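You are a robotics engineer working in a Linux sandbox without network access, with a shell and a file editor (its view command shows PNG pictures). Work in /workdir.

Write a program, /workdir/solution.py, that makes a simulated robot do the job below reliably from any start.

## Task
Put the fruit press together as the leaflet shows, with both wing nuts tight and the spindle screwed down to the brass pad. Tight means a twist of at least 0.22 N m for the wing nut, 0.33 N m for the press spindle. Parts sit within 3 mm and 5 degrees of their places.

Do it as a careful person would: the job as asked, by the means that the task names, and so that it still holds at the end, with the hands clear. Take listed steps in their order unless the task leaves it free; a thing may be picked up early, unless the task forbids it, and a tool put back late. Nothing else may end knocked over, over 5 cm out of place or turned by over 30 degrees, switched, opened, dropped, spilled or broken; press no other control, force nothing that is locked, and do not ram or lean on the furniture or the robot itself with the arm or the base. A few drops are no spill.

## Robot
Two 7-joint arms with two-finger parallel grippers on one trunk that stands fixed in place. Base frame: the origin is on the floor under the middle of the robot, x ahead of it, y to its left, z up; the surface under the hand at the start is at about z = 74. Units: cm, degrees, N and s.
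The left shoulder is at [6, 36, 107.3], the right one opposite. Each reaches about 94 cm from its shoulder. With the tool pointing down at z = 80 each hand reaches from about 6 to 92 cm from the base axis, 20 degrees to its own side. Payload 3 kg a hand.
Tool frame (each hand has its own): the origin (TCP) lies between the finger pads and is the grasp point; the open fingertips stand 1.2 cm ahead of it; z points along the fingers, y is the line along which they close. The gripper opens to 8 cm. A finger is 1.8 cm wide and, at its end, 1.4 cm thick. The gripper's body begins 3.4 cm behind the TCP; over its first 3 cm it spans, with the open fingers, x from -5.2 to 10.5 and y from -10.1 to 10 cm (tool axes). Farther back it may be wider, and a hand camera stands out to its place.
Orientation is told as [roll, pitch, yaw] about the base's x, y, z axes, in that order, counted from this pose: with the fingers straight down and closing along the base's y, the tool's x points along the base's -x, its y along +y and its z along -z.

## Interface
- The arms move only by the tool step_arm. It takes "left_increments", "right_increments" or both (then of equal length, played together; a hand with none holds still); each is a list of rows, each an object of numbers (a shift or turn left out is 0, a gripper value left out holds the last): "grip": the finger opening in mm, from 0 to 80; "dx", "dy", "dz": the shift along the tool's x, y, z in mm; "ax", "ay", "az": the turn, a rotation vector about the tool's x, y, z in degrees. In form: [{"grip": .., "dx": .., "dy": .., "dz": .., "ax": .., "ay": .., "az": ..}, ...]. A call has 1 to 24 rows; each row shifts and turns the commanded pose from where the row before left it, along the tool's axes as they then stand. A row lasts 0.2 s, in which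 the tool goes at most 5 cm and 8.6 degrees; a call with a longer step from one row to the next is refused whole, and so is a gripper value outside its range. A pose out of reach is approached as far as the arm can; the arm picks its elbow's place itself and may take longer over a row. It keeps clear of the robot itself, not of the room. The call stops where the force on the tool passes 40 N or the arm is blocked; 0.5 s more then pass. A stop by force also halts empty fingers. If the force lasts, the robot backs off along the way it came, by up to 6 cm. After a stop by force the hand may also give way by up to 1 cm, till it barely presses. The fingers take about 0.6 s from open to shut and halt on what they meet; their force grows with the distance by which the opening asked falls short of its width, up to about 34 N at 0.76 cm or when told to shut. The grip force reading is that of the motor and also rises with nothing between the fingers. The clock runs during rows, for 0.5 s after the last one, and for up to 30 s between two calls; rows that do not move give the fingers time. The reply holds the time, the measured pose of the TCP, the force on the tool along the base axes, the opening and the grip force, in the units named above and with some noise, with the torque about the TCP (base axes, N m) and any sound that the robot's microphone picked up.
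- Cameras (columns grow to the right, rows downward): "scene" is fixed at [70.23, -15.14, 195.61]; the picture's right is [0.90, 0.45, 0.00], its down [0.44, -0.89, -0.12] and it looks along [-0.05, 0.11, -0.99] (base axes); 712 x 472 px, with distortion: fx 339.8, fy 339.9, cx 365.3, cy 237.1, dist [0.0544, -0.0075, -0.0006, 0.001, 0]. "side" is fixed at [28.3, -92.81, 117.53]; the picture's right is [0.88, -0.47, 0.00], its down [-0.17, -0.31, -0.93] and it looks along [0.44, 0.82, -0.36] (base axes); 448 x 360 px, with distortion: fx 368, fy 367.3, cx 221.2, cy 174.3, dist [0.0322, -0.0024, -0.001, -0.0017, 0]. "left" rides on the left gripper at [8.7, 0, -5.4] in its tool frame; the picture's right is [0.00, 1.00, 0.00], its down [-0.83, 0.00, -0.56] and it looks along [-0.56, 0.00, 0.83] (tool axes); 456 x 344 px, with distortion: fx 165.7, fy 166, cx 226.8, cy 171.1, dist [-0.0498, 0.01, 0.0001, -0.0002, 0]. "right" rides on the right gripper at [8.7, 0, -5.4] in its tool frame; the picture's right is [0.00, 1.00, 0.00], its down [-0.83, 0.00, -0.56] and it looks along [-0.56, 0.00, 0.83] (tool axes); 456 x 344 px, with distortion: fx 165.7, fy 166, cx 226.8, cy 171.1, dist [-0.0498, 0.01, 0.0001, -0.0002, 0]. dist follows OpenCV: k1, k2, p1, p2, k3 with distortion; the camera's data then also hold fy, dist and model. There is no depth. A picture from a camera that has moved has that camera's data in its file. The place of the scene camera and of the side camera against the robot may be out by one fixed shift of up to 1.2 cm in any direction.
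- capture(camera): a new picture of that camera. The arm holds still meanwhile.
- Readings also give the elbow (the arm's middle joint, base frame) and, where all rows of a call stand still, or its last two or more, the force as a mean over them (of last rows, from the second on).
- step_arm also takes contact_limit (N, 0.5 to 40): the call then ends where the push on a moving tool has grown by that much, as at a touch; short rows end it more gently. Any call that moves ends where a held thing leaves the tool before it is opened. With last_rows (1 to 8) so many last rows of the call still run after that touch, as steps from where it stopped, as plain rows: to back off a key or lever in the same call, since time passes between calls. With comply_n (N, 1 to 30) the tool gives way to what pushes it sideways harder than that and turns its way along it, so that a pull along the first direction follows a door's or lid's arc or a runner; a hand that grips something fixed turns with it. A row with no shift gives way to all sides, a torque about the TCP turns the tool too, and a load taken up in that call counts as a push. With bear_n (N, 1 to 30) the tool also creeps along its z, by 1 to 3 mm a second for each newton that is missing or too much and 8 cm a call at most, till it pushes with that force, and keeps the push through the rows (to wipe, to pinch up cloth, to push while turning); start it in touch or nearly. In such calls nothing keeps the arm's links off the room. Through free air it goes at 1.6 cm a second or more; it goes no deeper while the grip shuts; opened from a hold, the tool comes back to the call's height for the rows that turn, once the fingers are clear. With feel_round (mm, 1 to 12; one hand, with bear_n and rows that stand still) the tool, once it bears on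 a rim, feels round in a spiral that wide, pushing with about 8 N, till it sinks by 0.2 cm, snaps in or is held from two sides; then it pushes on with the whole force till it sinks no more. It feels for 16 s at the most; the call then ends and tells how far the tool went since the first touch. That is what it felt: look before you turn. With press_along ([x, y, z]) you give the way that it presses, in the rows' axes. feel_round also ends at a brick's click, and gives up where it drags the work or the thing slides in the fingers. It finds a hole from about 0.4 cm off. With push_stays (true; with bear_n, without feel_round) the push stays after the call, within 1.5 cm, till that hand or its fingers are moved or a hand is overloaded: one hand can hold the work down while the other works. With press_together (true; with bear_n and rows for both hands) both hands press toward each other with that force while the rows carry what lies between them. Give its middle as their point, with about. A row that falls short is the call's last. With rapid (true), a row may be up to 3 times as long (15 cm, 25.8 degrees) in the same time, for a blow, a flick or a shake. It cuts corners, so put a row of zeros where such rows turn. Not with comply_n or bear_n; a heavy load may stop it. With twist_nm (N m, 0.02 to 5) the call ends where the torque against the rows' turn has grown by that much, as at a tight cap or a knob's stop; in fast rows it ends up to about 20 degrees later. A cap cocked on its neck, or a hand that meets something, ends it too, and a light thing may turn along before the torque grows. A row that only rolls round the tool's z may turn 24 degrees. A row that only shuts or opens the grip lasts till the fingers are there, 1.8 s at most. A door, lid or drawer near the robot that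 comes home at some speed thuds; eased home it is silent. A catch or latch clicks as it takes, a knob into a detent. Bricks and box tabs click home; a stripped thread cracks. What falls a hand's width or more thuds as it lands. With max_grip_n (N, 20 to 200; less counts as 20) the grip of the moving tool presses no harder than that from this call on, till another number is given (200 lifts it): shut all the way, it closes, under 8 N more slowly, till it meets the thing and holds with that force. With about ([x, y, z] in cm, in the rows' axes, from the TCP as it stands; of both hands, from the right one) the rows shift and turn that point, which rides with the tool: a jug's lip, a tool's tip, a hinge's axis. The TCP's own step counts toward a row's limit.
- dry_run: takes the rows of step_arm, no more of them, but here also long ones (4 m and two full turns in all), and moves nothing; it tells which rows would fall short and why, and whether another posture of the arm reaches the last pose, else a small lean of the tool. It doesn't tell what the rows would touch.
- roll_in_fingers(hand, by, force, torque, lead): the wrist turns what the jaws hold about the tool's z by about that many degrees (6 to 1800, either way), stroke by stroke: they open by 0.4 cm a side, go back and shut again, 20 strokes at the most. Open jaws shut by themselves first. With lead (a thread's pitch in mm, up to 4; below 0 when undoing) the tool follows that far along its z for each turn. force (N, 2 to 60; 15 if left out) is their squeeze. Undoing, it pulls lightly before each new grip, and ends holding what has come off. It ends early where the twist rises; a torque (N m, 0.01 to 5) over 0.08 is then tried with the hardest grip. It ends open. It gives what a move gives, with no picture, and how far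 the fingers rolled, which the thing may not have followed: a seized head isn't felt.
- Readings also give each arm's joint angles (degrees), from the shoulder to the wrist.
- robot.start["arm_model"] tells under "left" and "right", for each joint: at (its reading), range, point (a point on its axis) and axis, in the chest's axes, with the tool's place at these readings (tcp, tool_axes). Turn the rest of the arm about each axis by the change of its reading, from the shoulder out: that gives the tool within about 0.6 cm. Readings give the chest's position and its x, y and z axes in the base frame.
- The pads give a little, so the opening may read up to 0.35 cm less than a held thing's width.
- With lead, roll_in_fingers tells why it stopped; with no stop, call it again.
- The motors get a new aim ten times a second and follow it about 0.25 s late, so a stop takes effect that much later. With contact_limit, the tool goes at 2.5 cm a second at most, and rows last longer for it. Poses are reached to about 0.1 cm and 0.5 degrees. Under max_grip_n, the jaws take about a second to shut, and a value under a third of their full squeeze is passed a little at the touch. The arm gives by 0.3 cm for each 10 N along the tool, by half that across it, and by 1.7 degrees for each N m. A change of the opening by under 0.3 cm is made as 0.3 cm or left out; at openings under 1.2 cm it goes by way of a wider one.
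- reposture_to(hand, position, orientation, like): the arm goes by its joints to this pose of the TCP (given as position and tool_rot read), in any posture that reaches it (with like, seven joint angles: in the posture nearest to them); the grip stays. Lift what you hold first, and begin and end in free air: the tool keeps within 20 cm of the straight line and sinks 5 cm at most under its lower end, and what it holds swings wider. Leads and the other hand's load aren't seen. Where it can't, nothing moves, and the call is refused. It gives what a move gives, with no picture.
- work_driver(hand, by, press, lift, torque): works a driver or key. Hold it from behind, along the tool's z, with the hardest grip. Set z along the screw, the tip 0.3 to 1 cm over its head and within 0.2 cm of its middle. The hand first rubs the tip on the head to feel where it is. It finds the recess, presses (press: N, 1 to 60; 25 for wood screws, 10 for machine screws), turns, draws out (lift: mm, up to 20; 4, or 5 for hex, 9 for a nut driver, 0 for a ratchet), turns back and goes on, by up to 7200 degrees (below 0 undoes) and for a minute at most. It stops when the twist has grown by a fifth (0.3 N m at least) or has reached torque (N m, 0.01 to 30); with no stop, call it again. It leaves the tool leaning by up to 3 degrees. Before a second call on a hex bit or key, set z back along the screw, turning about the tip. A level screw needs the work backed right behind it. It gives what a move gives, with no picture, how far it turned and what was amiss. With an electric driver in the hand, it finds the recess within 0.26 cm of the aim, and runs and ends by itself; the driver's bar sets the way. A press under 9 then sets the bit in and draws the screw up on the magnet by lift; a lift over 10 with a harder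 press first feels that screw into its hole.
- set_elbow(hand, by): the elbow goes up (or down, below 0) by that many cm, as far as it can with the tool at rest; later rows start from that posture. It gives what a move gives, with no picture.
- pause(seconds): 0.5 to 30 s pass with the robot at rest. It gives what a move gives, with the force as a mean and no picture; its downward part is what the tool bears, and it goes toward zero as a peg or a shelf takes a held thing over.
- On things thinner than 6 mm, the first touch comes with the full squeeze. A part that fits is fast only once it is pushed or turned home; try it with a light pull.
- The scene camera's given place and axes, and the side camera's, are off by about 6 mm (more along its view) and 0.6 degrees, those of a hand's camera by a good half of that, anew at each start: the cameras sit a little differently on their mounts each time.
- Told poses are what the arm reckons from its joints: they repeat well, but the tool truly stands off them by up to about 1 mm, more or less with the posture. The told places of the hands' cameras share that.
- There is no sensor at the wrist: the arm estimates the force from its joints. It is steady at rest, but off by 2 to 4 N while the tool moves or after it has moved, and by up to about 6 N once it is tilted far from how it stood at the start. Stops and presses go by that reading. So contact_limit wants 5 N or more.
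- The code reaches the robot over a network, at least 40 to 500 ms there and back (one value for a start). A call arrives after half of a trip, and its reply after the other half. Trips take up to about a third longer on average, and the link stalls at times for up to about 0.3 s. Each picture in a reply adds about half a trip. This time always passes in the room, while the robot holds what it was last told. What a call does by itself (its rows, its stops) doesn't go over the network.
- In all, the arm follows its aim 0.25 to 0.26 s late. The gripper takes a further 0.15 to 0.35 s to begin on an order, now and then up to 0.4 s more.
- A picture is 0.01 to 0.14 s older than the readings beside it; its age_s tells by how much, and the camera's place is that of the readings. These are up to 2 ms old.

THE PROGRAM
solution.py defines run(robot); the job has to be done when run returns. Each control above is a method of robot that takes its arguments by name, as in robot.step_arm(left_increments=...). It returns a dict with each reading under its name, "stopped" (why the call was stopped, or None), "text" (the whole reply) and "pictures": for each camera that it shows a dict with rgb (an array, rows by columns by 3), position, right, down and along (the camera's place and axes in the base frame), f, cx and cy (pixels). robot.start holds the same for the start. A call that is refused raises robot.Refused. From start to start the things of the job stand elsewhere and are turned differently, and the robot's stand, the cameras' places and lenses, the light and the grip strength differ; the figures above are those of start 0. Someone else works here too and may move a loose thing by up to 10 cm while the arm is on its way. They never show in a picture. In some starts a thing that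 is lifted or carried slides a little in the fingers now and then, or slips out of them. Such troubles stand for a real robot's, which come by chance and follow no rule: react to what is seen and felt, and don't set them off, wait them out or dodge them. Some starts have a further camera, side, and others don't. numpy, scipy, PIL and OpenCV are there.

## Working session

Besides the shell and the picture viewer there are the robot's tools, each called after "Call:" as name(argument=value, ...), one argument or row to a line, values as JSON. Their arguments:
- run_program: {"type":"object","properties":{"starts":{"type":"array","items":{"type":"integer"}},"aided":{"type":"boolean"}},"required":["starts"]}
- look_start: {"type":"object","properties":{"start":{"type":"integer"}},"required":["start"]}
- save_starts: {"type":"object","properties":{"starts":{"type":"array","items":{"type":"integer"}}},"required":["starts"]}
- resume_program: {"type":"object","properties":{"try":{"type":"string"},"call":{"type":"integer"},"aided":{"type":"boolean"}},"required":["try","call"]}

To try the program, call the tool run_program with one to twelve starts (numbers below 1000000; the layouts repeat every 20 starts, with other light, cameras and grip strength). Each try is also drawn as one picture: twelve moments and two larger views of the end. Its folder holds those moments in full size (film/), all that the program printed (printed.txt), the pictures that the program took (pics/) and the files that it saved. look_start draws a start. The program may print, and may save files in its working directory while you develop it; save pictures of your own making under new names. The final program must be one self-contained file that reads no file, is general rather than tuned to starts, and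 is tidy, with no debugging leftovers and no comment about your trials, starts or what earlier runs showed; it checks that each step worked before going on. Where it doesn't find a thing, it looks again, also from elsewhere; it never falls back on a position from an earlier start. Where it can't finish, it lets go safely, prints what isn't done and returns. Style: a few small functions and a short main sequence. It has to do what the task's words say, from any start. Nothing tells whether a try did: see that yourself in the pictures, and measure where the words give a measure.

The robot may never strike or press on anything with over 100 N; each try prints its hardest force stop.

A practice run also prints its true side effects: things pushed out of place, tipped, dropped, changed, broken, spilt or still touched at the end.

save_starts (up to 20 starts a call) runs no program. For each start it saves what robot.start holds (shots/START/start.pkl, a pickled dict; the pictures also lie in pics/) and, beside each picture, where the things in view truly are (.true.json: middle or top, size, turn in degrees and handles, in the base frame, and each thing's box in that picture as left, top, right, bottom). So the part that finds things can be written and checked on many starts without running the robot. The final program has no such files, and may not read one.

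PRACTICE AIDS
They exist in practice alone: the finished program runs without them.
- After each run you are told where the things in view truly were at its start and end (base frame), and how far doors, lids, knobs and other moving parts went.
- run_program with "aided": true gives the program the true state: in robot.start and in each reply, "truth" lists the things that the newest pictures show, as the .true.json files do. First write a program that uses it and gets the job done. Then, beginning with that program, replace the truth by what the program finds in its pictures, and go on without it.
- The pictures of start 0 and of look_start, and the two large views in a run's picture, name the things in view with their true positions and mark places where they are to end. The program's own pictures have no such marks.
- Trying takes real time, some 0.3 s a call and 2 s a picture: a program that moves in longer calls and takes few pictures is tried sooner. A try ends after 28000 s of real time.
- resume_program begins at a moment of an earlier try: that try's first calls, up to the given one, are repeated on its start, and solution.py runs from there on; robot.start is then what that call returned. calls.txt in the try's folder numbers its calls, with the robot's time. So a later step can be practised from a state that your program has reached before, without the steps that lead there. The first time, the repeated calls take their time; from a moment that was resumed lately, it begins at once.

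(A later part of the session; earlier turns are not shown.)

```bash
cd /workdir; cat src/d_bench.py
```

```text
# ---------------------------------------------------------------- the bench and what is on it

class Thing:
    """A thing's shape and looks, and where it is: on the table, on another thing (its base) or, when askew, anyhow."""

    def __init__(self, name, shape, tone, period=0, twin=np.eye(4)):
        self.name, self.shape, self.tone, self.period, self.twin = name, shape, tone, period, twin
        self.marks, self.rests = MARKS.get(name), [LYING, np.eye(4)] if shape is SPINDLE else [np.eye(4)]
        self.base, self.local, self.height, self.depth = None, None, TABLE, 0
        self.sure, self.askew, self.seats = False, False, []

    @property
    def pose(self):
        return self.base.pose @ self.local if self.base else self.local

    @property
    def middle(self):
        return carry(self.pose, self.shape.middle)

    @property
    def rest(self):
        return self.rests[0] if self.local is None else self.rest_like(self.pose)

    def rest_like(self, pose):
        """Of its ways of resting on the table, the one nearest to a pose."""
        return min(self.rests, key=lambda rest: abs(lean(rest) - lean(pose)))

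    def spotted(self, plan, handicap=0):
        """Its best pose in a plan, and the score. Its edges tell in which way it rests."""
        yaws = {"leaflet": range(-30, 31, 3), "pan": [0]}.get(self.name, range(0, self.period or 1, 5))
        if self.shape is not SPINDLE:
            return next(plan.peaks(self.marks, yaws, handicap, 1))
        found = []
        for rest, marks in zip(self.rests, (LYING_MARKS, self.marks)):
            for place, score in plan.peaks(marks, yaws, handicap, 4):
                supports = sorted(fit(self.shape, place @ rest, [view], reach=4, pivot=place)[1] for view in plan.views if score > 0.4)
                print("   rest", six(place), round(score, 2), np.array(supports[-3:]))  # dev
                found.append(((place @ rest, score), score + sum(supports[-2:] + 2 * supports[-1:]) / 2))
        return best(found)[0]

    def guesses(self, pose):
        """Poses round about one that colours alone have given."""
        doubt, rest = {"pan": (4,), "nut": (10, 20, 30, 45), "spindle": (5,)}.get(self.name, ()), self.rest_like(pose)
        return [shift(x, y) @ pose @ inv(rest) @ frame(yaw=yaw) @ rest
                for x, y in ((0, 0), (0.6, 0), (-0.6, 0), (0, 0.6), (0, -0.6)) for yaw in (0, *doubt, *np.negative(doubt))]

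    def put(self, pose, base=None):
        self.base, self.local = base, inv(base.pose) @ pose if base else pose

    def attach(self, base, seat, depth):
        self.base, self.local, self.height, self.depth, self.askew = base, seat, base.height + seat[2, 3], depth, False

    def lay(self, pose, askew=False):
        self.base, self.local, self.height, self.depth, self.askew = None, pose, pose[2, 3], 3 * askew, askew

    def lose(self, spot):
        self.lay(shift(*spot, TABLE) @ self.rest, askew=True)

    def loosen(self):
        """From now on it may or may not be in the seat that it had."""
        self.seats = [(self.base, self.local, self.depth)] if self.base else []
        if self.base:
            self.lay(self.pose, askew=True)

    def settle(self, pose):
        """Takes a pose for one of the seats that the thing may be in, or for its rest on the table, if it is near enough."""
        rest = self.rest_like(pose)
        pose = min((pose, pose @ self.twin), key=lambda pose: lean(pose @ inv(rest)))
        for base, seat, depth in self.seats:
            local, wobbly = inv(base.pose) @ pose, self.shape in (STAVE, SPINDLE)
            if lean(local) < (7 if wobbly else 4) and apart(local, seat) < 0.5:
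                return self.attach(base, shift(*(seat - local)[:3, 3]) @ local if wobbly else seat, depth)
        self.seats = []
        resting = pose @ inv(rest)
        if lean(resting) < (8 if self.shape in (SPINDLE, NUT, PAD) else 4) and abs(resting[2, 3] - TABLE) < 0.4:
            return self.lay(up(level(resting), TABLE - resting[2, 3]) @ rest)
        return self.lay(pose, askew=True)


def gaps(bodies, obstacles, limit=1.5):
    """The gaps under the limit between any of the bodies and any of the obstacles."""
    found = [limit]
    for (a, a_pose), (b, b_pose) in itertools.product(bodies, obstacles):
        gap = limit
        for shape, points in ((a, carry(inv(a_pose) @ b_pose, b.skin)), (b, carry(inv(b_pose) @ a_pose, a.skin))):
            near = points[((points > shape.low - limit) & (points < shape.high + limit)).all(1)]
            if not len(near):
                break
            gap = min(gap, shape.distance(near).min())
        found.append(gap)
    return np.array(found)


class Bench:
    def __init__(self, robot):
        self.arms = self.left, self.right = Arm(robot, "left"), Arm(robot, "right")
        self.scene = View(robot.start["pictures"].get("scene") or robot.capture(camera="scene")["pictures"]["scene"])
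        self.pan, self.ring = Thing("pan", PAN, "red", 180), Thing("ring", RING, "dark", 180)
        self.rack, self.block = Thing("rack", RACK, "pale", 180), Thing("block", BLOCK, "pale", 90)
        self.hoop, self.bar = Thing("hoop", HOOP, "red"), Thing("bar", BAR, "red", 180)
        self.ram, self.pad = Thing("ram", RAM, "oak"), Thing("pad", PAD, "brass", twin=frame((0, 0, 1.52), roll=180))
        self.spindle = Thing("spindle", SPINDLE, "dark", 360, twin=frame(yaw=180))
        self.nuts = [Thing("nut", NUT, "steel", 180) for _ in RODS]
        self.staves = [Thing("stave", STAVE, "oak", 180, twin=frame((0, 0, 10), roll=180)) for _ in SLOTS]
        self.leaflet, self.top = Thing("leaflet", LEAFLET, "tinted"), None
        self.things = [self.pan, self.ring, self.rack, self.hoop, self.bar, self.ram, self.pad, self.block, self.spindle,
                       self.leaflet, *self.nuts, *self.staves]

    def others(self, *but):
        return [(thing.shape, thing.pose) for thing in self.things if thing.local is not None and thing not in but]

    def near(self, pose, *but):
        return [(shape, place) for shape, place in self.others(*but) if apart(place, pose) < 24 and shape is not LEAFLET]

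    def inside(self, spots):
        """How far spots lie within the stretch of the table that the parts stood on."""
        return -(spots[..., :2] @ self.top[:, :2].T + self.top[:, 2]).max(-1)

    def outline_top(self):
        parts = [carry(pose, shape.skin)[:, :2] for shape, pose in self.others(self.leaflet, *self.nuts)]
        self.top = ConvexHull(np.vstack(parts)).equations

    def nearer(self, thing):
        return self.left if thing.local is not None and thing.middle[1] > 0 else self.right

    # -------- moving about

    def headroom(self, arm, poses, margin):
        """How far these poses have to be raised for the hand and its load to pass over everything."""
        tops = np.full((160, 240), TABLE, np.float32)

        def cells(points):
            return tuple(np.clip(points[:, :2] + (0, 120), 0, (159, 239)).astype(int).T)

        for shape, pose in self.others(arm.load):
            points = carry(pose, shape.skin)
            np.maximum.at(tops, cells(points), points[:, 2])
        tops = cv2.dilate(tops, np.ones((5, 5)))
        body = [PALM.skin, fingers(arm.opening).skin] + ([carry(arm.held, arm.load.shape.skin)] if arm.load else [])
        points = np.vstack([carry(pose, np.vstack(body)) for pose in poses])
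        return max(0.0, (tops[cells(points)] + margin - points[:, 2]).max())

    def route(self, arm, start, end):
        low = min(start[2, 3], end[2, 3])
        ends = [up(pose, low - pose[2, 3]) for pose in (start, end)]
        height = low + self.headroom(arm, [ends[0], *arm.path(*ends, pace=2.5)], 1.5)
        return [arm.within_reach(up(pose, height - pose[2, 3]), 0.3) if height > pose[2, 3] else pose for pose in (start, end)]

    def call(self, arm):
        """Takes the other arm out of the way."""
        other = self.right if arm is self.left else self.left
        if other.busy:
            self.park(other)
        arm.busy = True

    def cross(self, arm, end, grip=None):
        """Goes up, and over everything to above a pose."""
        self.call(arm)
        arm.raise_elbow()
        arm.go(*self.route(arm, arm.aim, end), grip=grip, pace=3 if arm.load else 4.5)
        arm.raise_elbow()

    def travel(self, arm, end, grip=None):
        self.cross(arm, end, grip)
        if apart(arm.aim, end) > 0.2:
            arm.go(end, pace=2.5)

    def park(self, arm):
        home = tool((34, 46 * arm.sign, TABLE + 31))
        arm.busy = False
        arm.raise_elbow()
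        arm.go(*self.route(arm, arm.aim, home), home)
        arm.raise_elbow()

    def view(self, arm, at, distance, yaw, pitch):
        """Takes a picture of a point; the yaw counts from the way that the arm reaches out."""
        target = frame(at, arm.azimuth(shift(*at)))
        hand = tool((0, 0, 0), yaw, pitch)
        hand = shift(*-carry(hand @ MOUNT, (0, 0, distance))) @ hand
        tilted = [target @ frame(pitch=-tilt) @ hand for tilt in range(0, 46, 3)]
        pose = next((pose for pose in tilted if arm.stretch(pose) < -2.5), tilted[-1])
        self.travel(arm, arm.within_reach(up(pose, self.headroom(arm, [pose], 2.0))))
        return arm.look()

    # -------- finding things

    def overview(self, arm, spots):
        views = []
        for x, y, pitch in spots:
            self.travel(arm, arm.within_reach(tool((x, y, TABLE + 31), 0, pitch)), grip=8)
            views.append(arm.look())
        return views

    def spot(self, thing, plan, avoid=(), least=0.5):
        """Sets a thing's place from a plan, clear of the other things. Tells whether it was found."""
        covered = [carry(pose, shape.skin) for shape, pose in self.others(thing, *self.riders(thing))]
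        if thing is not self.leaflet and self.leaflet.local is not None:
            covered.append(carry(self.leaflet.pose, np.mgrid[-1:40, -28:28, :1].reshape(3, -1).T))
        gap = cKDTree(np.vstack([np.zeros((1, 3)), *covered, *avoid])[:, :2]).query(plan.cells, distance_upper_bound=2)[0]
        remote = 0 if self.top is None else np.clip(-8 - self.inside(plan.cells), 0, 15)
        pose, score = thing.spotted(plan, 9 * (gap < 1.2) + 0.025 * remote)
        print("spot", thing.name, six(pose), round(score, 2))  # dev
        least /= 1 + (thing is self.pan and bool(self.hoop.base))
        if score > least:
            if thing.local is not None and thing.period < 360:
                turn = 0 if thing is self.pan else wrap(heading(pose) - heading(thing.pose), thing.period or 360)
                pose = frame(pose[:3, 3], heading(thing.pose) + turn)
            thing.put(pose)
            thing.height = pose[2, 3]
        return score > least

    def riders(self, thing):
        return [other for other in self.things if other.base and (other.base is thing or other.base.base is thing)]

    def turn_pan(self, views):
        """Finds the way that the rods stand, which the pan's colour does not show."""
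        def clearness(pose):
            return np.concatenate([view.match(POSTS, pose, 2, ())[3] for view in views]).mean()

        rim = fit(RIM, self.pan.pose, views, (1.5, 1.5, 0.04, 0, 0, 0))[0]
        self.pan.put(max((rim @ frame(yaw=yaw) for yaw in range(-88, 92, 4)), key=clearness))

    def survey(self):
        views = []
        for wander in (0, 6, -6):
            views += self.overview(self.right, [(x + wander, y + wander, pitch) for x, y, pitch in SURVEY])
            views += self.overview(self.left, [(x + wander, wander - y, pitch) for x, y, pitch in SURVEY[:3]])
            plan = Plan(views, (64, 0), (44, 70))
            missing = [thing.name for thing in self.things[:8] if not self.spot(thing, plan)]
            if not missing:
                break
        else:
            raise Setback("not found: " + ", ".join(missing))
        self.spot(self.leaflet, Plan([*views, self.scene], self.pan.pose[:2, 3] + (33, 0), (26, 48)), least=0.2)
        self.outline_top()
        for thing in (self.spindle, *self.nuts):
            self.spot(thing, plan)
        for stave, slot in zip(self.staves, SLOTS):
            stave.attach(self.rack, slot, 2.0)
        self.turn_pan(views)
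        for thing in (self.pan, self.rack):
            thing.put(fit(self.whole(thing), thing.pose, views, reach=4)[0])
        self.find(self.spindle)
        self.spindle.sure = False
        self.outline_top()

    def whole(self, thing, *but):
        """The shape of a thing with all that it carries."""
        parts = [thing] + [rider for rider in self.riders(thing) if rider not in but]
        return joined([(part.shape, inv(thing.pose) @ part.pose) for part in parts]) if len(parts) > 1 else thing.shape

    def calibrate(self, arm, thing):
        """Finds how the camera sits on its mount, from views all round a thing."""
        self.find(thing)
        at = carry(thing.pose, (0, 0, 2))
        views = [self.view(arm, at, *spec) for spec in ((19, 0, 30), (15, 70 * arm.sign, 0), (14, 0, -15), (15, -100 * arm.sign, 0))]
        pose, support = fit(thing.shape, thing.pose, views, reach=8, others=self.near(thing.pose, thing), calibrate=True)
        print("calibrate", six(pose), support, offset(np.eye(4), arm.skew))  # dev
        if support < 0.65:
            for v in views: snapshot(v, [(thing.shape, pose)], "cal")  # dev
            arm.skew = np.eye(4)
            raise Setback(f"the views of the {thing.name} do not agree")
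        thing.put(pose)
        arm.calibrated = True

    def measure(self, thing, views, reach, load=None, guesses=()):
        """The place of a thing, with all that it carries, by views that have to show enough of its edges."""
        def result(guess, spread):
            return fit(shape, up(guess, thing.height - guess[2, 3]), views, spread, reach, others,
                       pivot=level(guess @ inv(thing.rest) if rolls else guess))

        shape, others = self.whole(thing), self.near(thing.pose, thing, *self.riders(thing)) + ([load] if load else [])
        seated, rolls = thing.askew and thing.seats, thing.rest is LYING and not thing.askew
        spread = (0.2, 0.2, 0.04, 0, 0, 2) if seated else (1.5, 1.5, 0.04, 4 * rolls, 0, 10 * bool(thing.period))
        pose, support = best(result(guess, spread) for guess in (thing.pose, *guesses))
        if seated:
            leaning = best(result(thing.pose @ frame(roll=roll), (0.3, 0.3, 0.04, 3, 3, 6)) for roll in (0, 4, -4)[:1 if support > 0.6 else 3])
            if outdoes(shape, leaning[0], pose, views[0], others):
                pose, support = leaning
        print("  sight", thing.name, offset(thing.pose, pose), round(support, 2))  # dev
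        if support < (0.3 if load or thing.askew or self.riders(thing) else 0.45):
            snapshot(views[0], [(shape, pose)], "lost")  # dev
            raise Setback(f"the {thing.name} is not where it was")
        return unrolled(pose) if rolls else pose

    def sight(self, thing, views, reach=5, load=None, guesses=()):
        """Corrects the place of a thing. Tells how far off it was."""
        before, pose = thing.pose, self.measure(thing, views, reach, load, guesses)
        thing.put(pose, thing.base)
        return apart(pose, before)

    def inspect(self, arm, thing):
        """Has a close look at the place of a thing. Tells whether it is there."""
        before = thing.pose
        at = carry(before @ inv(thing.rest), (0, 0, 1.5))
        views = [self.view(arm, at, 13 if thing in self.nuts else 24 if thing in (self.pan, self.rack) else 18, 0, 30)]
        if thing in (self.pan, self.spindle):
            views.append(self.view(arm, at + (0, 0, 7 if thing is self.pan else 2), 24 if thing is self.pan else 20, 30 * arm.sign, -10))
        if not self.spot(thing, Plan(views, at, 20)) or apart(thing.pose, before) > 4:
            return False
        if thing is self.pan:
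            self.turn_pan(views)
        try:
            self.sight(thing, views, 6, guesses=[before, *thing.guesses(thing.pose)])
        except Setback:
            return False
        return True

    def find(self, thing):
        """Looks for a thing where it was last seen, then round about, and then all over the table."""
        while thing.base:
            thing = thing.base
        arm, decoys, last = self.nearer(thing), [], thing.local
        for spots in (None, None, SURVEY[::3], None, SURVEY, None, SURVEY, SURVEY):
            if thing.sure or not thing.marks:
                break
            if spots:
                views = self.overview(arm, [(x, -arm.sign * y, pitch) for x, y, pitch in spots])
                self.spot(thing, Plan(views, (64, 0), (44, 70)), decoys)
            if thing.local is not None:
                before = thing.pose
                thing.sure = self.inspect(arm, thing)
                if not thing.sure and thing.shape in (NUT, SPINDLE) and apart(thing.pose, before) < 4:
                    decoys.append(carry(before @ inv(thing.rest_like(before)), rounds(0.5, 1.5)[:, :3]))
                    thing.local = None
        if not thing.sure:
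            if thing.name in PINCHES and last is not None:
                thing.lay(last, askew=True)
            raise Setback(f"the {thing.name} is not to be seen in its place")

    def locate(self, thing, views, middle, guesses):
        """The pose near a point, however it leans, that the views bear out best, and its score."""
        shape, others = thing.shape, self.near(shift(*middle), thing)
        alike = [(other.shape, other.pose) for other in self.things
                 if other.tone == thing.tone and other is not thing and other.local is not None]
        cloud = Cloud(views, shape, thing.tone, others, alike, middle)

        def rated(guess):
            pose, support = fit(shape, guess, views, (0.6, 0.6, 0.6, 8, 8, 8), 4, others, pivot=guess @ shift(*shape.middle))
            gap = min(gaps([(shape, pose)], others).min(), carry(pose, shape.skin)[:, 2].min() - TABLE)
            sunk = max(0, -gap) * (abs(pose[2, 2]) < 0.9)
            print("    cand", six(pose @ shift(*shape.middle)), round(support, 2), round(cloud.scores(pose[None])[0], 2), round(sunk, 2))  # dev
            return up(pose, min(sunk, 0.3)), support + 0.4 * cloud.scores(pose[None])[0] - 0.2 * max(0, sunk - 0.3, 2 * gap - 1)

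        if thing.marks:
            guesses = [*guesses, *thing.guesses(thing.spotted(Plan(views, middle, 18))[0])[:9]]
        pose, score = best(map(rated, [*guesses, *cloud.candidates(65 if thing in (self.ring, self.hoop) else 180, 6)]))
        if score and thing in self.nuts:
            spot = (*carry(pose, shape.middle)[:2], TABLE + 0.88)
            sideways = [frame(spot, yaw, pitch, 90) @ shift(z=-0.8) for yaw in range(0, 360, 30) for pitch in (0, 20, -20)]
            pose, score = best([(pose, score), *map(rated, sideways)])
        if score and thing in self.staves:
            flat = unrolled(pose) if abs(pose[2, 2]) < 0.9 else pose
            pose, score = best([(pose, score)] + [rated(up(flat @ frame(yaw=turn), -0.2)) for turn in (0, 45, 90, 135)])
            pose, score = best([(pose, score)] + [rated(pose @ shift(z=along)) for along in (-1.6, -0.8, 0.8, 1.6)])
        return pose, score

    def search(self, thing):
        """Looks from all sides for a thing that may lie anyhow: where it was last, then round about. Tells whether it is found."""
        arm = self.nearer(thing)
        last, seats = np.r_[thing.middle[:2], TABLE + 3], [base.pose @ seat for base, seat, _ in thing.seats]
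        around = [last + polar(22, angle) for angle in range(0, 360, 60)]
        for at in [last] + [at for at in around if self.inside(at) > -10]:
            views = [self.view(arm, at, 27, yaw * arm.sign, pitch) for yaw, pitch in ((60, 0), (-20, 30), (-130, 0))]
            pose, score = self.locate(thing, views, at, [seat for seat in seats if apart(seat, shift(*at)) < 20])
            keep_search(self, thing, views, at, score, pose)  # dev
            if score > 0.5:
                thing.lay(pose, askew=True)
                views += [self.view(arm, thing.middle, 16, yaw * arm.sign, pitch) for yaw, pitch in ((-150, 10), (-45, -10), (40, 20))]
                pose, score = self.locate(thing, views, thing.middle, [pose])
                keep_search(self, thing, views, thing.middle, score, pose)  # dev
                if score > 0.65:
                    thing.settle(pose)
                    thing.sure = not thing.marks
                    return True
        thing.lay(shift(*last[:2], TABLE) @ thing.rest)
        return False

    def free_places(self, thing, rests):
        """Poses for a thing on the roomiest stretches of the table, in any of those ways of resting."""
        spots, places = np.mgrid[24:104:2, -70:70:2, TABLE + 2.5:TABLE + 3].reshape(3, -1).T, []
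        room = np.min([shape.distance(carry(inv(pose), spots)) for shape, pose in self.others(thing)]
                      + [2 + self.inside(spots)], axis=0)
        rests = [shift(*-carry(rest, thing.shape.middle)[:2]) @ rest for rest in rests]
        need = max(5, 0.85 * norm(carry(rests[0], thing.shape.skin)[:, :2], axis=1).max())
        for _ in range(24):
            if room.max() > need:
                spot = spots[room.argmax()]
                room[norm(spots - spot, axis=1) < 6] = 0
                places += [frame((*spot[:2], TABLE), yaw) @ rest for yaw in range(0, 360, 30) for rest in rests]
        return [place for place in places if gaps([(thing.shape, place)], self.near(place, thing)).min() >= 1.5]


SURVEY = [(52, -44, 20), (72, -42, 12), (70, -12, 12), (52, -12, 20)]
```

```bash
cd /workdir; cat src/e_hands.py
```

```text
# ---------------------------------------------------------------- choosing a grasp

class Grasp(collections.namedtuple("Grasp", "cost pose width play askance", defaults=[0])):
    """A hand's pose on a thing. Fingers that come askance swivel the thing as they shut."""

    def on(self, pose):
        return pose @ self.pose @ frame(yaw=self.askance) if self.askance else pose @ self.pose


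WALL = [frame(yaw=angle) for angle in range(0, 360, 15)]
PINCHES = {
    "stave": [(0.1 * abs(z - 6.5), frame((0, 0, z), yaw), width) for z in (1.2, 3.5, 5, 6.5, 8.8) for yaw, width in ((0, 1.0), (90, 2.4))],
    "ring": [(0, turn @ shift(0, 6.15, 1.0), 2.2) for turn in WALL],
    "hoop": [(0, turn @ shift(0, 6.1, 0.7), 2.1) for turn in WALL],
    "ram": [(0, turn @ shift(z=z), 3.8) for turn in WALL[:12] for z in (6, 9.6)],
    "pad": [(0, turn @ shift(z=0.8), 2.35) for turn in WALL[:12]],
    "bar": [(0.2 * abs(x), frame((x, 0, 0.8), roll=roll), width) for x in (-6, -3, 0, 3, 6) for roll, width in ((0, 3.2), (90, 1.6))],
    "nut": [(0, shift(z=0.6), 1.7), (0.5, frame((0, 0, 1.39), 90), 4.1), (1, frame((0, 0, 0.8), roll=90), 1.65)],
    "spindle": [(0, shift(z=z), 1.3) for z in (3, 4.8)] + [(1, frame((0, 0, 7.7), 90), 2.35)]
    + [(0.1 * abs(y), frame((0, y, 7.55), roll=90), 1.4) for y in (-3.6, -2.4, 2.4, 3.6)],
}


def turns(pose, step):
    return [pose @ frame(yaw=yaw) for yaw in range(0, 360, step)]


def wall_grasps(radius, z, width):
    return [Grasp(0.015 * abs(pitch), turn @ tool((0, radius, z + 0.006 * abs(pitch)), yaw, pitch), width, 2.2)
            for turn in WALL for yaw in (0, 180) for pitch in (0, 15, 28, -15)]


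def top_grasps(z, width, step, pitches=(0, 15, -15, 28), play=1.6):
    return [Grasp(0.015 * abs(pitch), tool((0, 0, z + 0.006 * abs(pitch)), yaw, pitch), width, play)
            for yaw in range(0, 360, step) for pitch in pitches]


def pinches(thing):
    """Grasps from above, at any slant, for a thing that may lie anyhow."""
    slants = [frame(pitch=pitch) @ frame(yaw=yaw) for pitch in range(0, 360, 10) for yaw in (0, 180)]
    grasps = [(cost, middle @ slant, width) for cost, middle, width in PINCHES[thing.name] for slant in slants]
    askances = (0, 16, -16, 29, -29) if thing.shape is STAVE else (0,)
    return [Grasp(cost + back + 0.01 * lean(thing.pose @ pose @ DOWN) + 0.15 * abs(askance), pose @ shift(z=-back), width,
                  1.3 + 0.04 * abs(askance), askance)
            for cost, pose, width in grasps if lean(thing.pose @ pose @ DOWN) < 44 for back in (0.2, 0.6, 0.9, 1.15) for askance in askances]


def crowding(bench, hand, opening, thing, pose, but=()):
    """A cost for a hand that holds a thing at that pose: how near it comes to other things and to the table."""
    if carry(hand, fingers(opening).skin)[:, 2].min() < TABLE + 0.08:
        return np.inf
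    obstacles, own = [(shape, place) for shape, place in bench.others(thing, *but) if apart(place, hand) < 45], (thing.shape, pose)
    palm = np.r_[gaps([(PALM, hand)], obstacles + [own]), min(1.5, carry(hand, PALM.skin)[:, 2].min() - TABLE)]
    tips = np.r_[gaps([(fingers(opening), hand)], obstacles, 1.0), gaps([(fingers(opening), hand)], [own], 0.2) * 5]
    if min(palm.min() - 0.2, tips.min() - 0.1) < 0:
        return np.inf
    return ((1.5 - palm) ** 2).sum() + ((1.0 - tips) ** 2).sum()


def in_the_way(hand, opening, things):
    return [thing for thing in things if gaps([(PALM, hand), (fingers(opening), hand)], [(thing.shape, thing.pose)]).min() < 0.5]


def hidden(bench, thing, pose, hand):
    """Whether another stave stands between the hand's camera and the foot of a stave."""
    eye, foot = up(hand @ MOUNT, 2)[:3, 3], carry(pose, [(0, 0, 0.5)])
    return any(shape.hides(carry(inv(place), foot), carry(inv(place), eye), 0.3)[0]
               for shape, place in bench.near(pose, thing) if shape is STAVE is thing.shape)


def strain(arm, hand, rise):
    """A cost for a hand's pose: how near it lies to the ends of the arm's reach and of the wrist's turn."""
    slant, twist = lean(hand @ DOWN), arm.twist(hand)
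    if slant > 73 or abs(twist) > 155 or slant > 45 and (hand[2, 0] < 0.65 or not -30 < arm.sign * twist < 120):
        return np.inf
    near, far = sorted((arm.stretch(hand), arm.stretch(up(hand, rise))))
    if far > -0.6:
        return np.inf
    return (0.03 * max(0, far + 5) ** 2 + 0.5 * max(0, -52 - near) + 0.02 * max(0, abs(twist) - 135)
            + abs(twist) * (0.008 if slant > 45 else 0.001) + 0.02 * max(0, slant - 45) + 2 * abs(hand[2, 1]))


def handy(bench, arm, thing, grasps, pose, limit):
    """Whether one of the grasps, on the thing at that pose, stays under the limit in strain and in crowding."""
    return any(strain(arm, pose @ grasp.pose, 12) < limit and crowding(bench, pose @ grasp.pose, grasp.width + 2, thing, pose) < limit
               for grasp in grasps)


def choose(bench, arm, thing, grasps, seats, movable=()):
    """The best grasp and seat: clear of other things, or of as many of the movable ones as may be, and in reach at both ends."""
    def rise(seat):
        return np.clip(TABLE + ROD_TOP + 1.5 - seat[2, 3], 4, 11 if thing.shape is STAVE else 16)

    order, refusals = itertools.count(), 0
    queue = sorted((grasp.cost + strain(arm, grasp.on(thing.pose), 12), next(order), 0, grasp, None) for grasp in grasps)
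    while queue and queue[0][0] < np.inf and refusals < 60:
        cost, _, stage, grasp, seat = heapq.heappop(queue)
        hand = grasp.on(thing.pose) if seat is None else seat @ grasp.pose
        if stage == 0:
            extra = crowding(bench, hand, grasp.width + grasp.play, thing, thing.pose, movable)
            onward = [(extra + 3 * len(in_the_way(hand, grasp.width + grasp.play, movable)), None)] if extra < np.inf else []
        elif stage == 1:
            onward = [(strain(arm, seat @ grasp.pose, rise(seat)), seat) for seat in seats]
        elif stage == 2:
            onward = [(crowding(bench, hand, grasp.width + 1.2, thing, seat) + 0.5 * hidden(bench, thing, up(seat, 2), hand), seat)]
        else:
            bench.call(arm)
            if arm.reaches([up(grasp.on(thing.pose), 12), grasp.on(thing.pose), up(hand, rise(seat)), hand]):
                print("choose", thing.name, round(cost, 2), six(thing.pose @ grasp.pose @ DOWN), six(hand @ DOWN))  # dev
                return grasp, seat
            onward, refusals = [], refusals + 1
        for extra, seat in onward:
            if extra < np.inf:
                heapq.heappush(queue, (cost + extra, next(order), stage + 1, grasp, seat))
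    raise NoWay(f"no way to take the {thing.name} to its place")


# ---------------------------------------------------------------- taking and placing

FIRM, SLID = (0.1, 0.05, 0.04, 0.2, 0.25, 0.3), (0.6, 0.08, 0.6, 0.5, 8, 0.5)
ASIDE = [(0, 0, 0), (0, 0, 0), (0.15, 0, 0), (-0.15, 0, 0), (0, 0.15, 0), (0, -0.15, 0), (0.35, 0, 0), (-0.35, 0, 0), (0, 0, 0.7), (0, 0, -0.7)]


def beside(arm, goal, aside):
    """A goal shifted along the hand's heading and across it, and turned."""
    return shift(*carry(frame(yaw=heading(arm.pose @ DOWN)), (*aside[:2], 0))) @ goal @ frame(yaw=aside[2])


def over(hand, height):
    """A hand's pose on its way down, with the fingers on either side of what they are to take."""
    way = np.array([0, 0, 1]) - hand[2, 1] * hand[:3, 1]
    return shift(*way * height / norm(way)) @ hand


def take(bench, arm, thing, grasp):
    """Looks twice on the way down, shuts the fingers on the thing and lifts it a little."""
    def sight(height, mark):
        arm.go(up(over(grasp.on(thing.pose), 3), height), pace=2.5)
        if bench.sight(mark, [arm.look()], reach=4 if mark.askew else 7) > 2:
            raise Setback(f"the {mark.name} has been moved")

    bench.cross(arm, up(over(grasp.on(thing.pose), 3), 6), grip=grasp.width + grasp.play)
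    sight(6, thing.base or thing)
    thing.loosen()
    sight(0, thing)
    hand = grasp.on(thing.pose)
    arm.go(over(hand, 1.8), pace=1.5)
    if arm.move(hand, pace=1, contact_limit=12) and apart(arm.pose, hand) > 0.3:
        raise Setback(f"the fingers met something at the {thing.name}")
    arm.grip(0)
    show(arm, "  shut")  # dev
    if not grasp.width - 0.5 < arm.opening < grasp.width + 0.3:
        raise Setback(f"the fingers missed the {thing.name}")
    held = inv(arm.pose) @ hand @ inv(grasp.pose)
    arm.load, arm.held, arm.knocked, thing.local = thing, shift(y=(inv(grasp.pose) - held)[1, 3]) @ held, False, None
    if arm.move(up(arm.aim, max(2.5, thing.depth + 1)), pace=0.5, contact_limit=25):
        raise Setback(f"the {thing.name} does not come free")


def in_hand(bench, arm, view):
    """Corrects how the load lies in the fingers. A slide is believed only where the picture clearly shows it."""
    def result(slide, spread, reach):
        return fit(shape, view.hand @ slide @ arm.held, [view], spread, reach, others, pivot=view.hand)

    shape = arm.load.shape
    others = [(Backdrop(other.solids) if other is shape else other, place) for other, place in bench.near(view.hand)]
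    if shape is SPINDLE:
        rolls = [view.hand @ arm.held @ frame(yaw=yaw) for yaw in (0, 4, -4)]
        pose, support = best(fit(shape, roll, [view], (0.08, 0.08, 0.08, 0, 0, 3), 6, others) for roll in rolls)
        print("  rolled", offset(view.hand @ arm.held, pose)[5], round(support, 2))  # dev
        arm.held = inv(view.hand) @ pose if support > 0.45 else arm.held
    pose, support = result(np.eye(4), FIRM, 3)
    print("  held", offset(view.hand, pose @ inv(arm.held)), round(support, 2))  # dev
    if shape not in (PAD, NUT, STAVE) or shape is STAVE and arm.knocked:
        sag = inv(view.hand)[:3, 2] * (-1, 0, -1)
        slid = best(result(shift(*drop * sag) @ frame(pitch=pitch), SLID, 6) for drop in (0, 0.6, 1.2) for pitch in (0, -8, 8, -18, 18))
        print("  slid?", offset(view.hand, slid[0] @ inv(arm.held)), round(slid[1], 2), outdoes(shape, slid[0], pose, view, others))  # dev
        gone = support < 0.3 and shape is not STAVE
        if slid[1] > 0.65 and outdoes(shape, slid[0], pose, view, others) or gone and slid[1] > 0.5:
            pose = slid[0]
        elif gone:
            snapshot(view, [(shape, pose)], "slid")  # dev
            raise Setback(f"the {arm.load.name} does not lie in the fingers as it did")
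    arm.held = inv(view.hand) @ pose
    return shape, pose


def watch(bench, arm, base, reach):
    """Corrects the places of the load and of its base by a picture. The load hides too much of the pan or block to go by."""
    view = arm.look()
    load = in_hand(bench, arm, view)
    if base is bench.pan:
        if apart(bench.measure(base, [view], reach, load), base.pose) > 1.2:
            raise Setback("the pan has been moved")
    elif base is not bench.block:
        bench.sight(base, [view], reach, load)
    snapshot(view, [load, (bench.whole(base), base.pose)], "up")  # dev


def line_up(bench, arm, base, seat, height):
    """Brings the load to that height over its seat on the base, by what the camera shows of both."""
    for _ in range(4):
        arm.go(up(base.pose @ seat, height) @ inv(arm.held), pace=2)
        watch(bench, arm, base, 4)
        miss = offset(up(base.pose @ seat, height), arm.pose @ arm.held)
        print("  miss", miss)  # dev
        if norm(miss[:2]) < 0.15 and norm(miss[3:]) < 1:
            break


def lower(bench, arm, goal, entry, end):
    """Lowers the load past the height at which it meets its counterpart, and on to the end. Tells how high it stays."""
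    arm.go(up(goal, entry + 0.3) @ inv(arm.held))
    caught = arm.move(up(goal, entry - 0.7 if entry - end > 3 else entry - 0.5) @ inv(arm.held), pace=0.3, contact_limit=8)
    if not caught and entry - end > 3:
        in_hand(bench, arm, arm.look())
        caught = lean(arm.pose @ arm.held) > 2
    if not caught:
        arm.move(up(goal, end) @ inv(arm.held), pace=0.4, contact_limit=10)
    show(arm, "  lowered, %.2f left" % (arm.pose @ arm.held - goal)[2, 3])  # dev
    return (arm.pose @ arm.held - goal)[2, 3]


def insert(bench, arm, base, seat, entries):
    """Puts the load in its seat on the base; at the heights of the entries it meets its counterpart."""
    thing = arm.load
    thing.seats.append((base, seat, entries[0]))
    bench.cross(arm, up(base.pose @ seat, entries[0] + 0.5) @ inv(arm.held))
    watch(bench, arm, base, 6)
    for entry, next_entry in zip(entries, [*entries[1:], -1.3]):
        for aside in ASIDE:
            line_up(bench, arm, base, seat, entry + 0.4)
            left = lower(bench, arm, beside(arm, base.pose @ seat, aside), entry, next_entry + 0.5)
            if -0.65 < left < (next_entry + 0.7 if next_entry > 0 else min(entry / 2, 0.8)):
                break
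            arm.knocked = True
        else:
            raise Setback(f"the {thing.name} does not go in")
    thing.attach(base, seat, entries[0])
    release(arm, 1.25)
    verify(bench, arm, thing)


def release(arm, play):
    """Opens the fingers and draws them back."""
    arm.load = None
    arm.grip(min(8, arm.opening + play))
    arm.go(arm.aim @ shift(z=-4.5), pace=1.5)


def verify(bench, arm, thing):
    """Checks by a picture that a thing has stayed in its seat."""
    view = arm.look()
    pose, support = fit(thing.shape, thing.pose, [view], (0.3, 0.3, 0.3, 3, 3, 3), 4, bench.near(thing.pose, thing))
    miss = offset(thing.pose, pose)
    print("  stands", miss, round(support, 2))  # dev
    snapshot(view, [(thing.shape, pose)], "stands")  # dev
    if support < 0.35 or norm(miss[:2]) > 0.45 or miss[2] > 0.6 or norm(miss[3:5]) > 6:
        thing.lay(thing.pose, askew=True)
        raise Setback(f"the {thing.name} does not sit in its place")


def set_down(bench, arm, place):
    """Puts the load on the table."""
    thing = arm.load
    bench.travel(arm, up(place, 2) @ inv(arm.held))
    in_hand(bench, arm, arm.look())
    arm.go(up(place, 0.8) @ inv(arm.held), pace=1)
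    arm.move(up(place, -0.3) @ inv(arm.held), pace=0.25, contact_limit=6)
    show(arm, "  set down, %.2f left" % (arm.pose @ arm.held - place)[2, 3])  # dev
    thing.lay(place, askew=not thing.marks)
    thing.sure = False
    release(arm, 1.6)


def move_aside(bench, arm, thing, grasps):
    """Moves a thing, with this arm or else the other, to a free place on the table where this arm can use one of the grasps."""
    places = [place for place in bench.free_places(thing, [thing.rest]) if handy(bench, arm, thing, grasps, place, 0.8)]
    for helper in sorted(bench.arms, key=lambda helper: helper is not arm):
        try:
            grasp, place = choose(bench, helper, thing, pinches(thing), places)
        except NoWay:
            continue
        take(bench, helper, thing, grasp)
        return set_down(bench, helper, place)
    raise NoWay(f"no way to move the {thing.name}")


def fetch(bench, arm, thing, grasps, base, seats):
    """Takes a thing by a grasp that suits one of the seats on the base, and tells which. If it lies badly, it is moved first."""
    for last in (False, True):
        bench.find(base)
        bench.find(thing)
        try:
            grasp, seat = choose(bench, arm, thing, grasps, [base.pose @ seat for seat in seats])
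        except NoWay:
            if last or thing.base or not thing.marks:
                raise
            move_aside(bench, arm, thing, grasps)
        else:
            seat = inv(base.pose) @ seat
            take(bench, arm, thing, grasp)
            return seat


def transfer(bench, arm, thing, grasps, base, seats, entries):
    insert(bench, arm, base, fetch(bench, arm, thing, grasps, base, seats), entries)


def sight_rods(bench, arm):
    """Corrects the pan's place by a look straight down each rod."""
    bench.find(bench.pan)
    views = []
    for rod in RODS:
        eye = carry(bench.pan.pose @ rod, (0, 0, ROD_TOP + 8.5))
        hands = [frame(eye, arm.azimuth(shift(*eye)) + yaw) @ DOWN @ shift(*-MOUNT[:3, 3]) for yaw in range(0, 360, 30)]
        bench.travel(arm, arm.within_reach(min(hands, key=lambda hand: strain(arm, hand, 2) + 0.002 * abs(arm.twist(hand))), 0.6))
        views.append(arm.look())
    pose, support = fit(TIPS, up(bench.pan.pose, TABLE - bench.pan.pose[2, 3]), views, reach=6)
    print("  rods", offset(bench.pan.pose, pose), round(support, 2))  # dev
    for v in views: snapshot(v, [(TIPS, pose)], "rod")  # dev
    if support < 0.4:
        raise Setback("the rods are not where they were")
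    bench.pan.put(pose)
```

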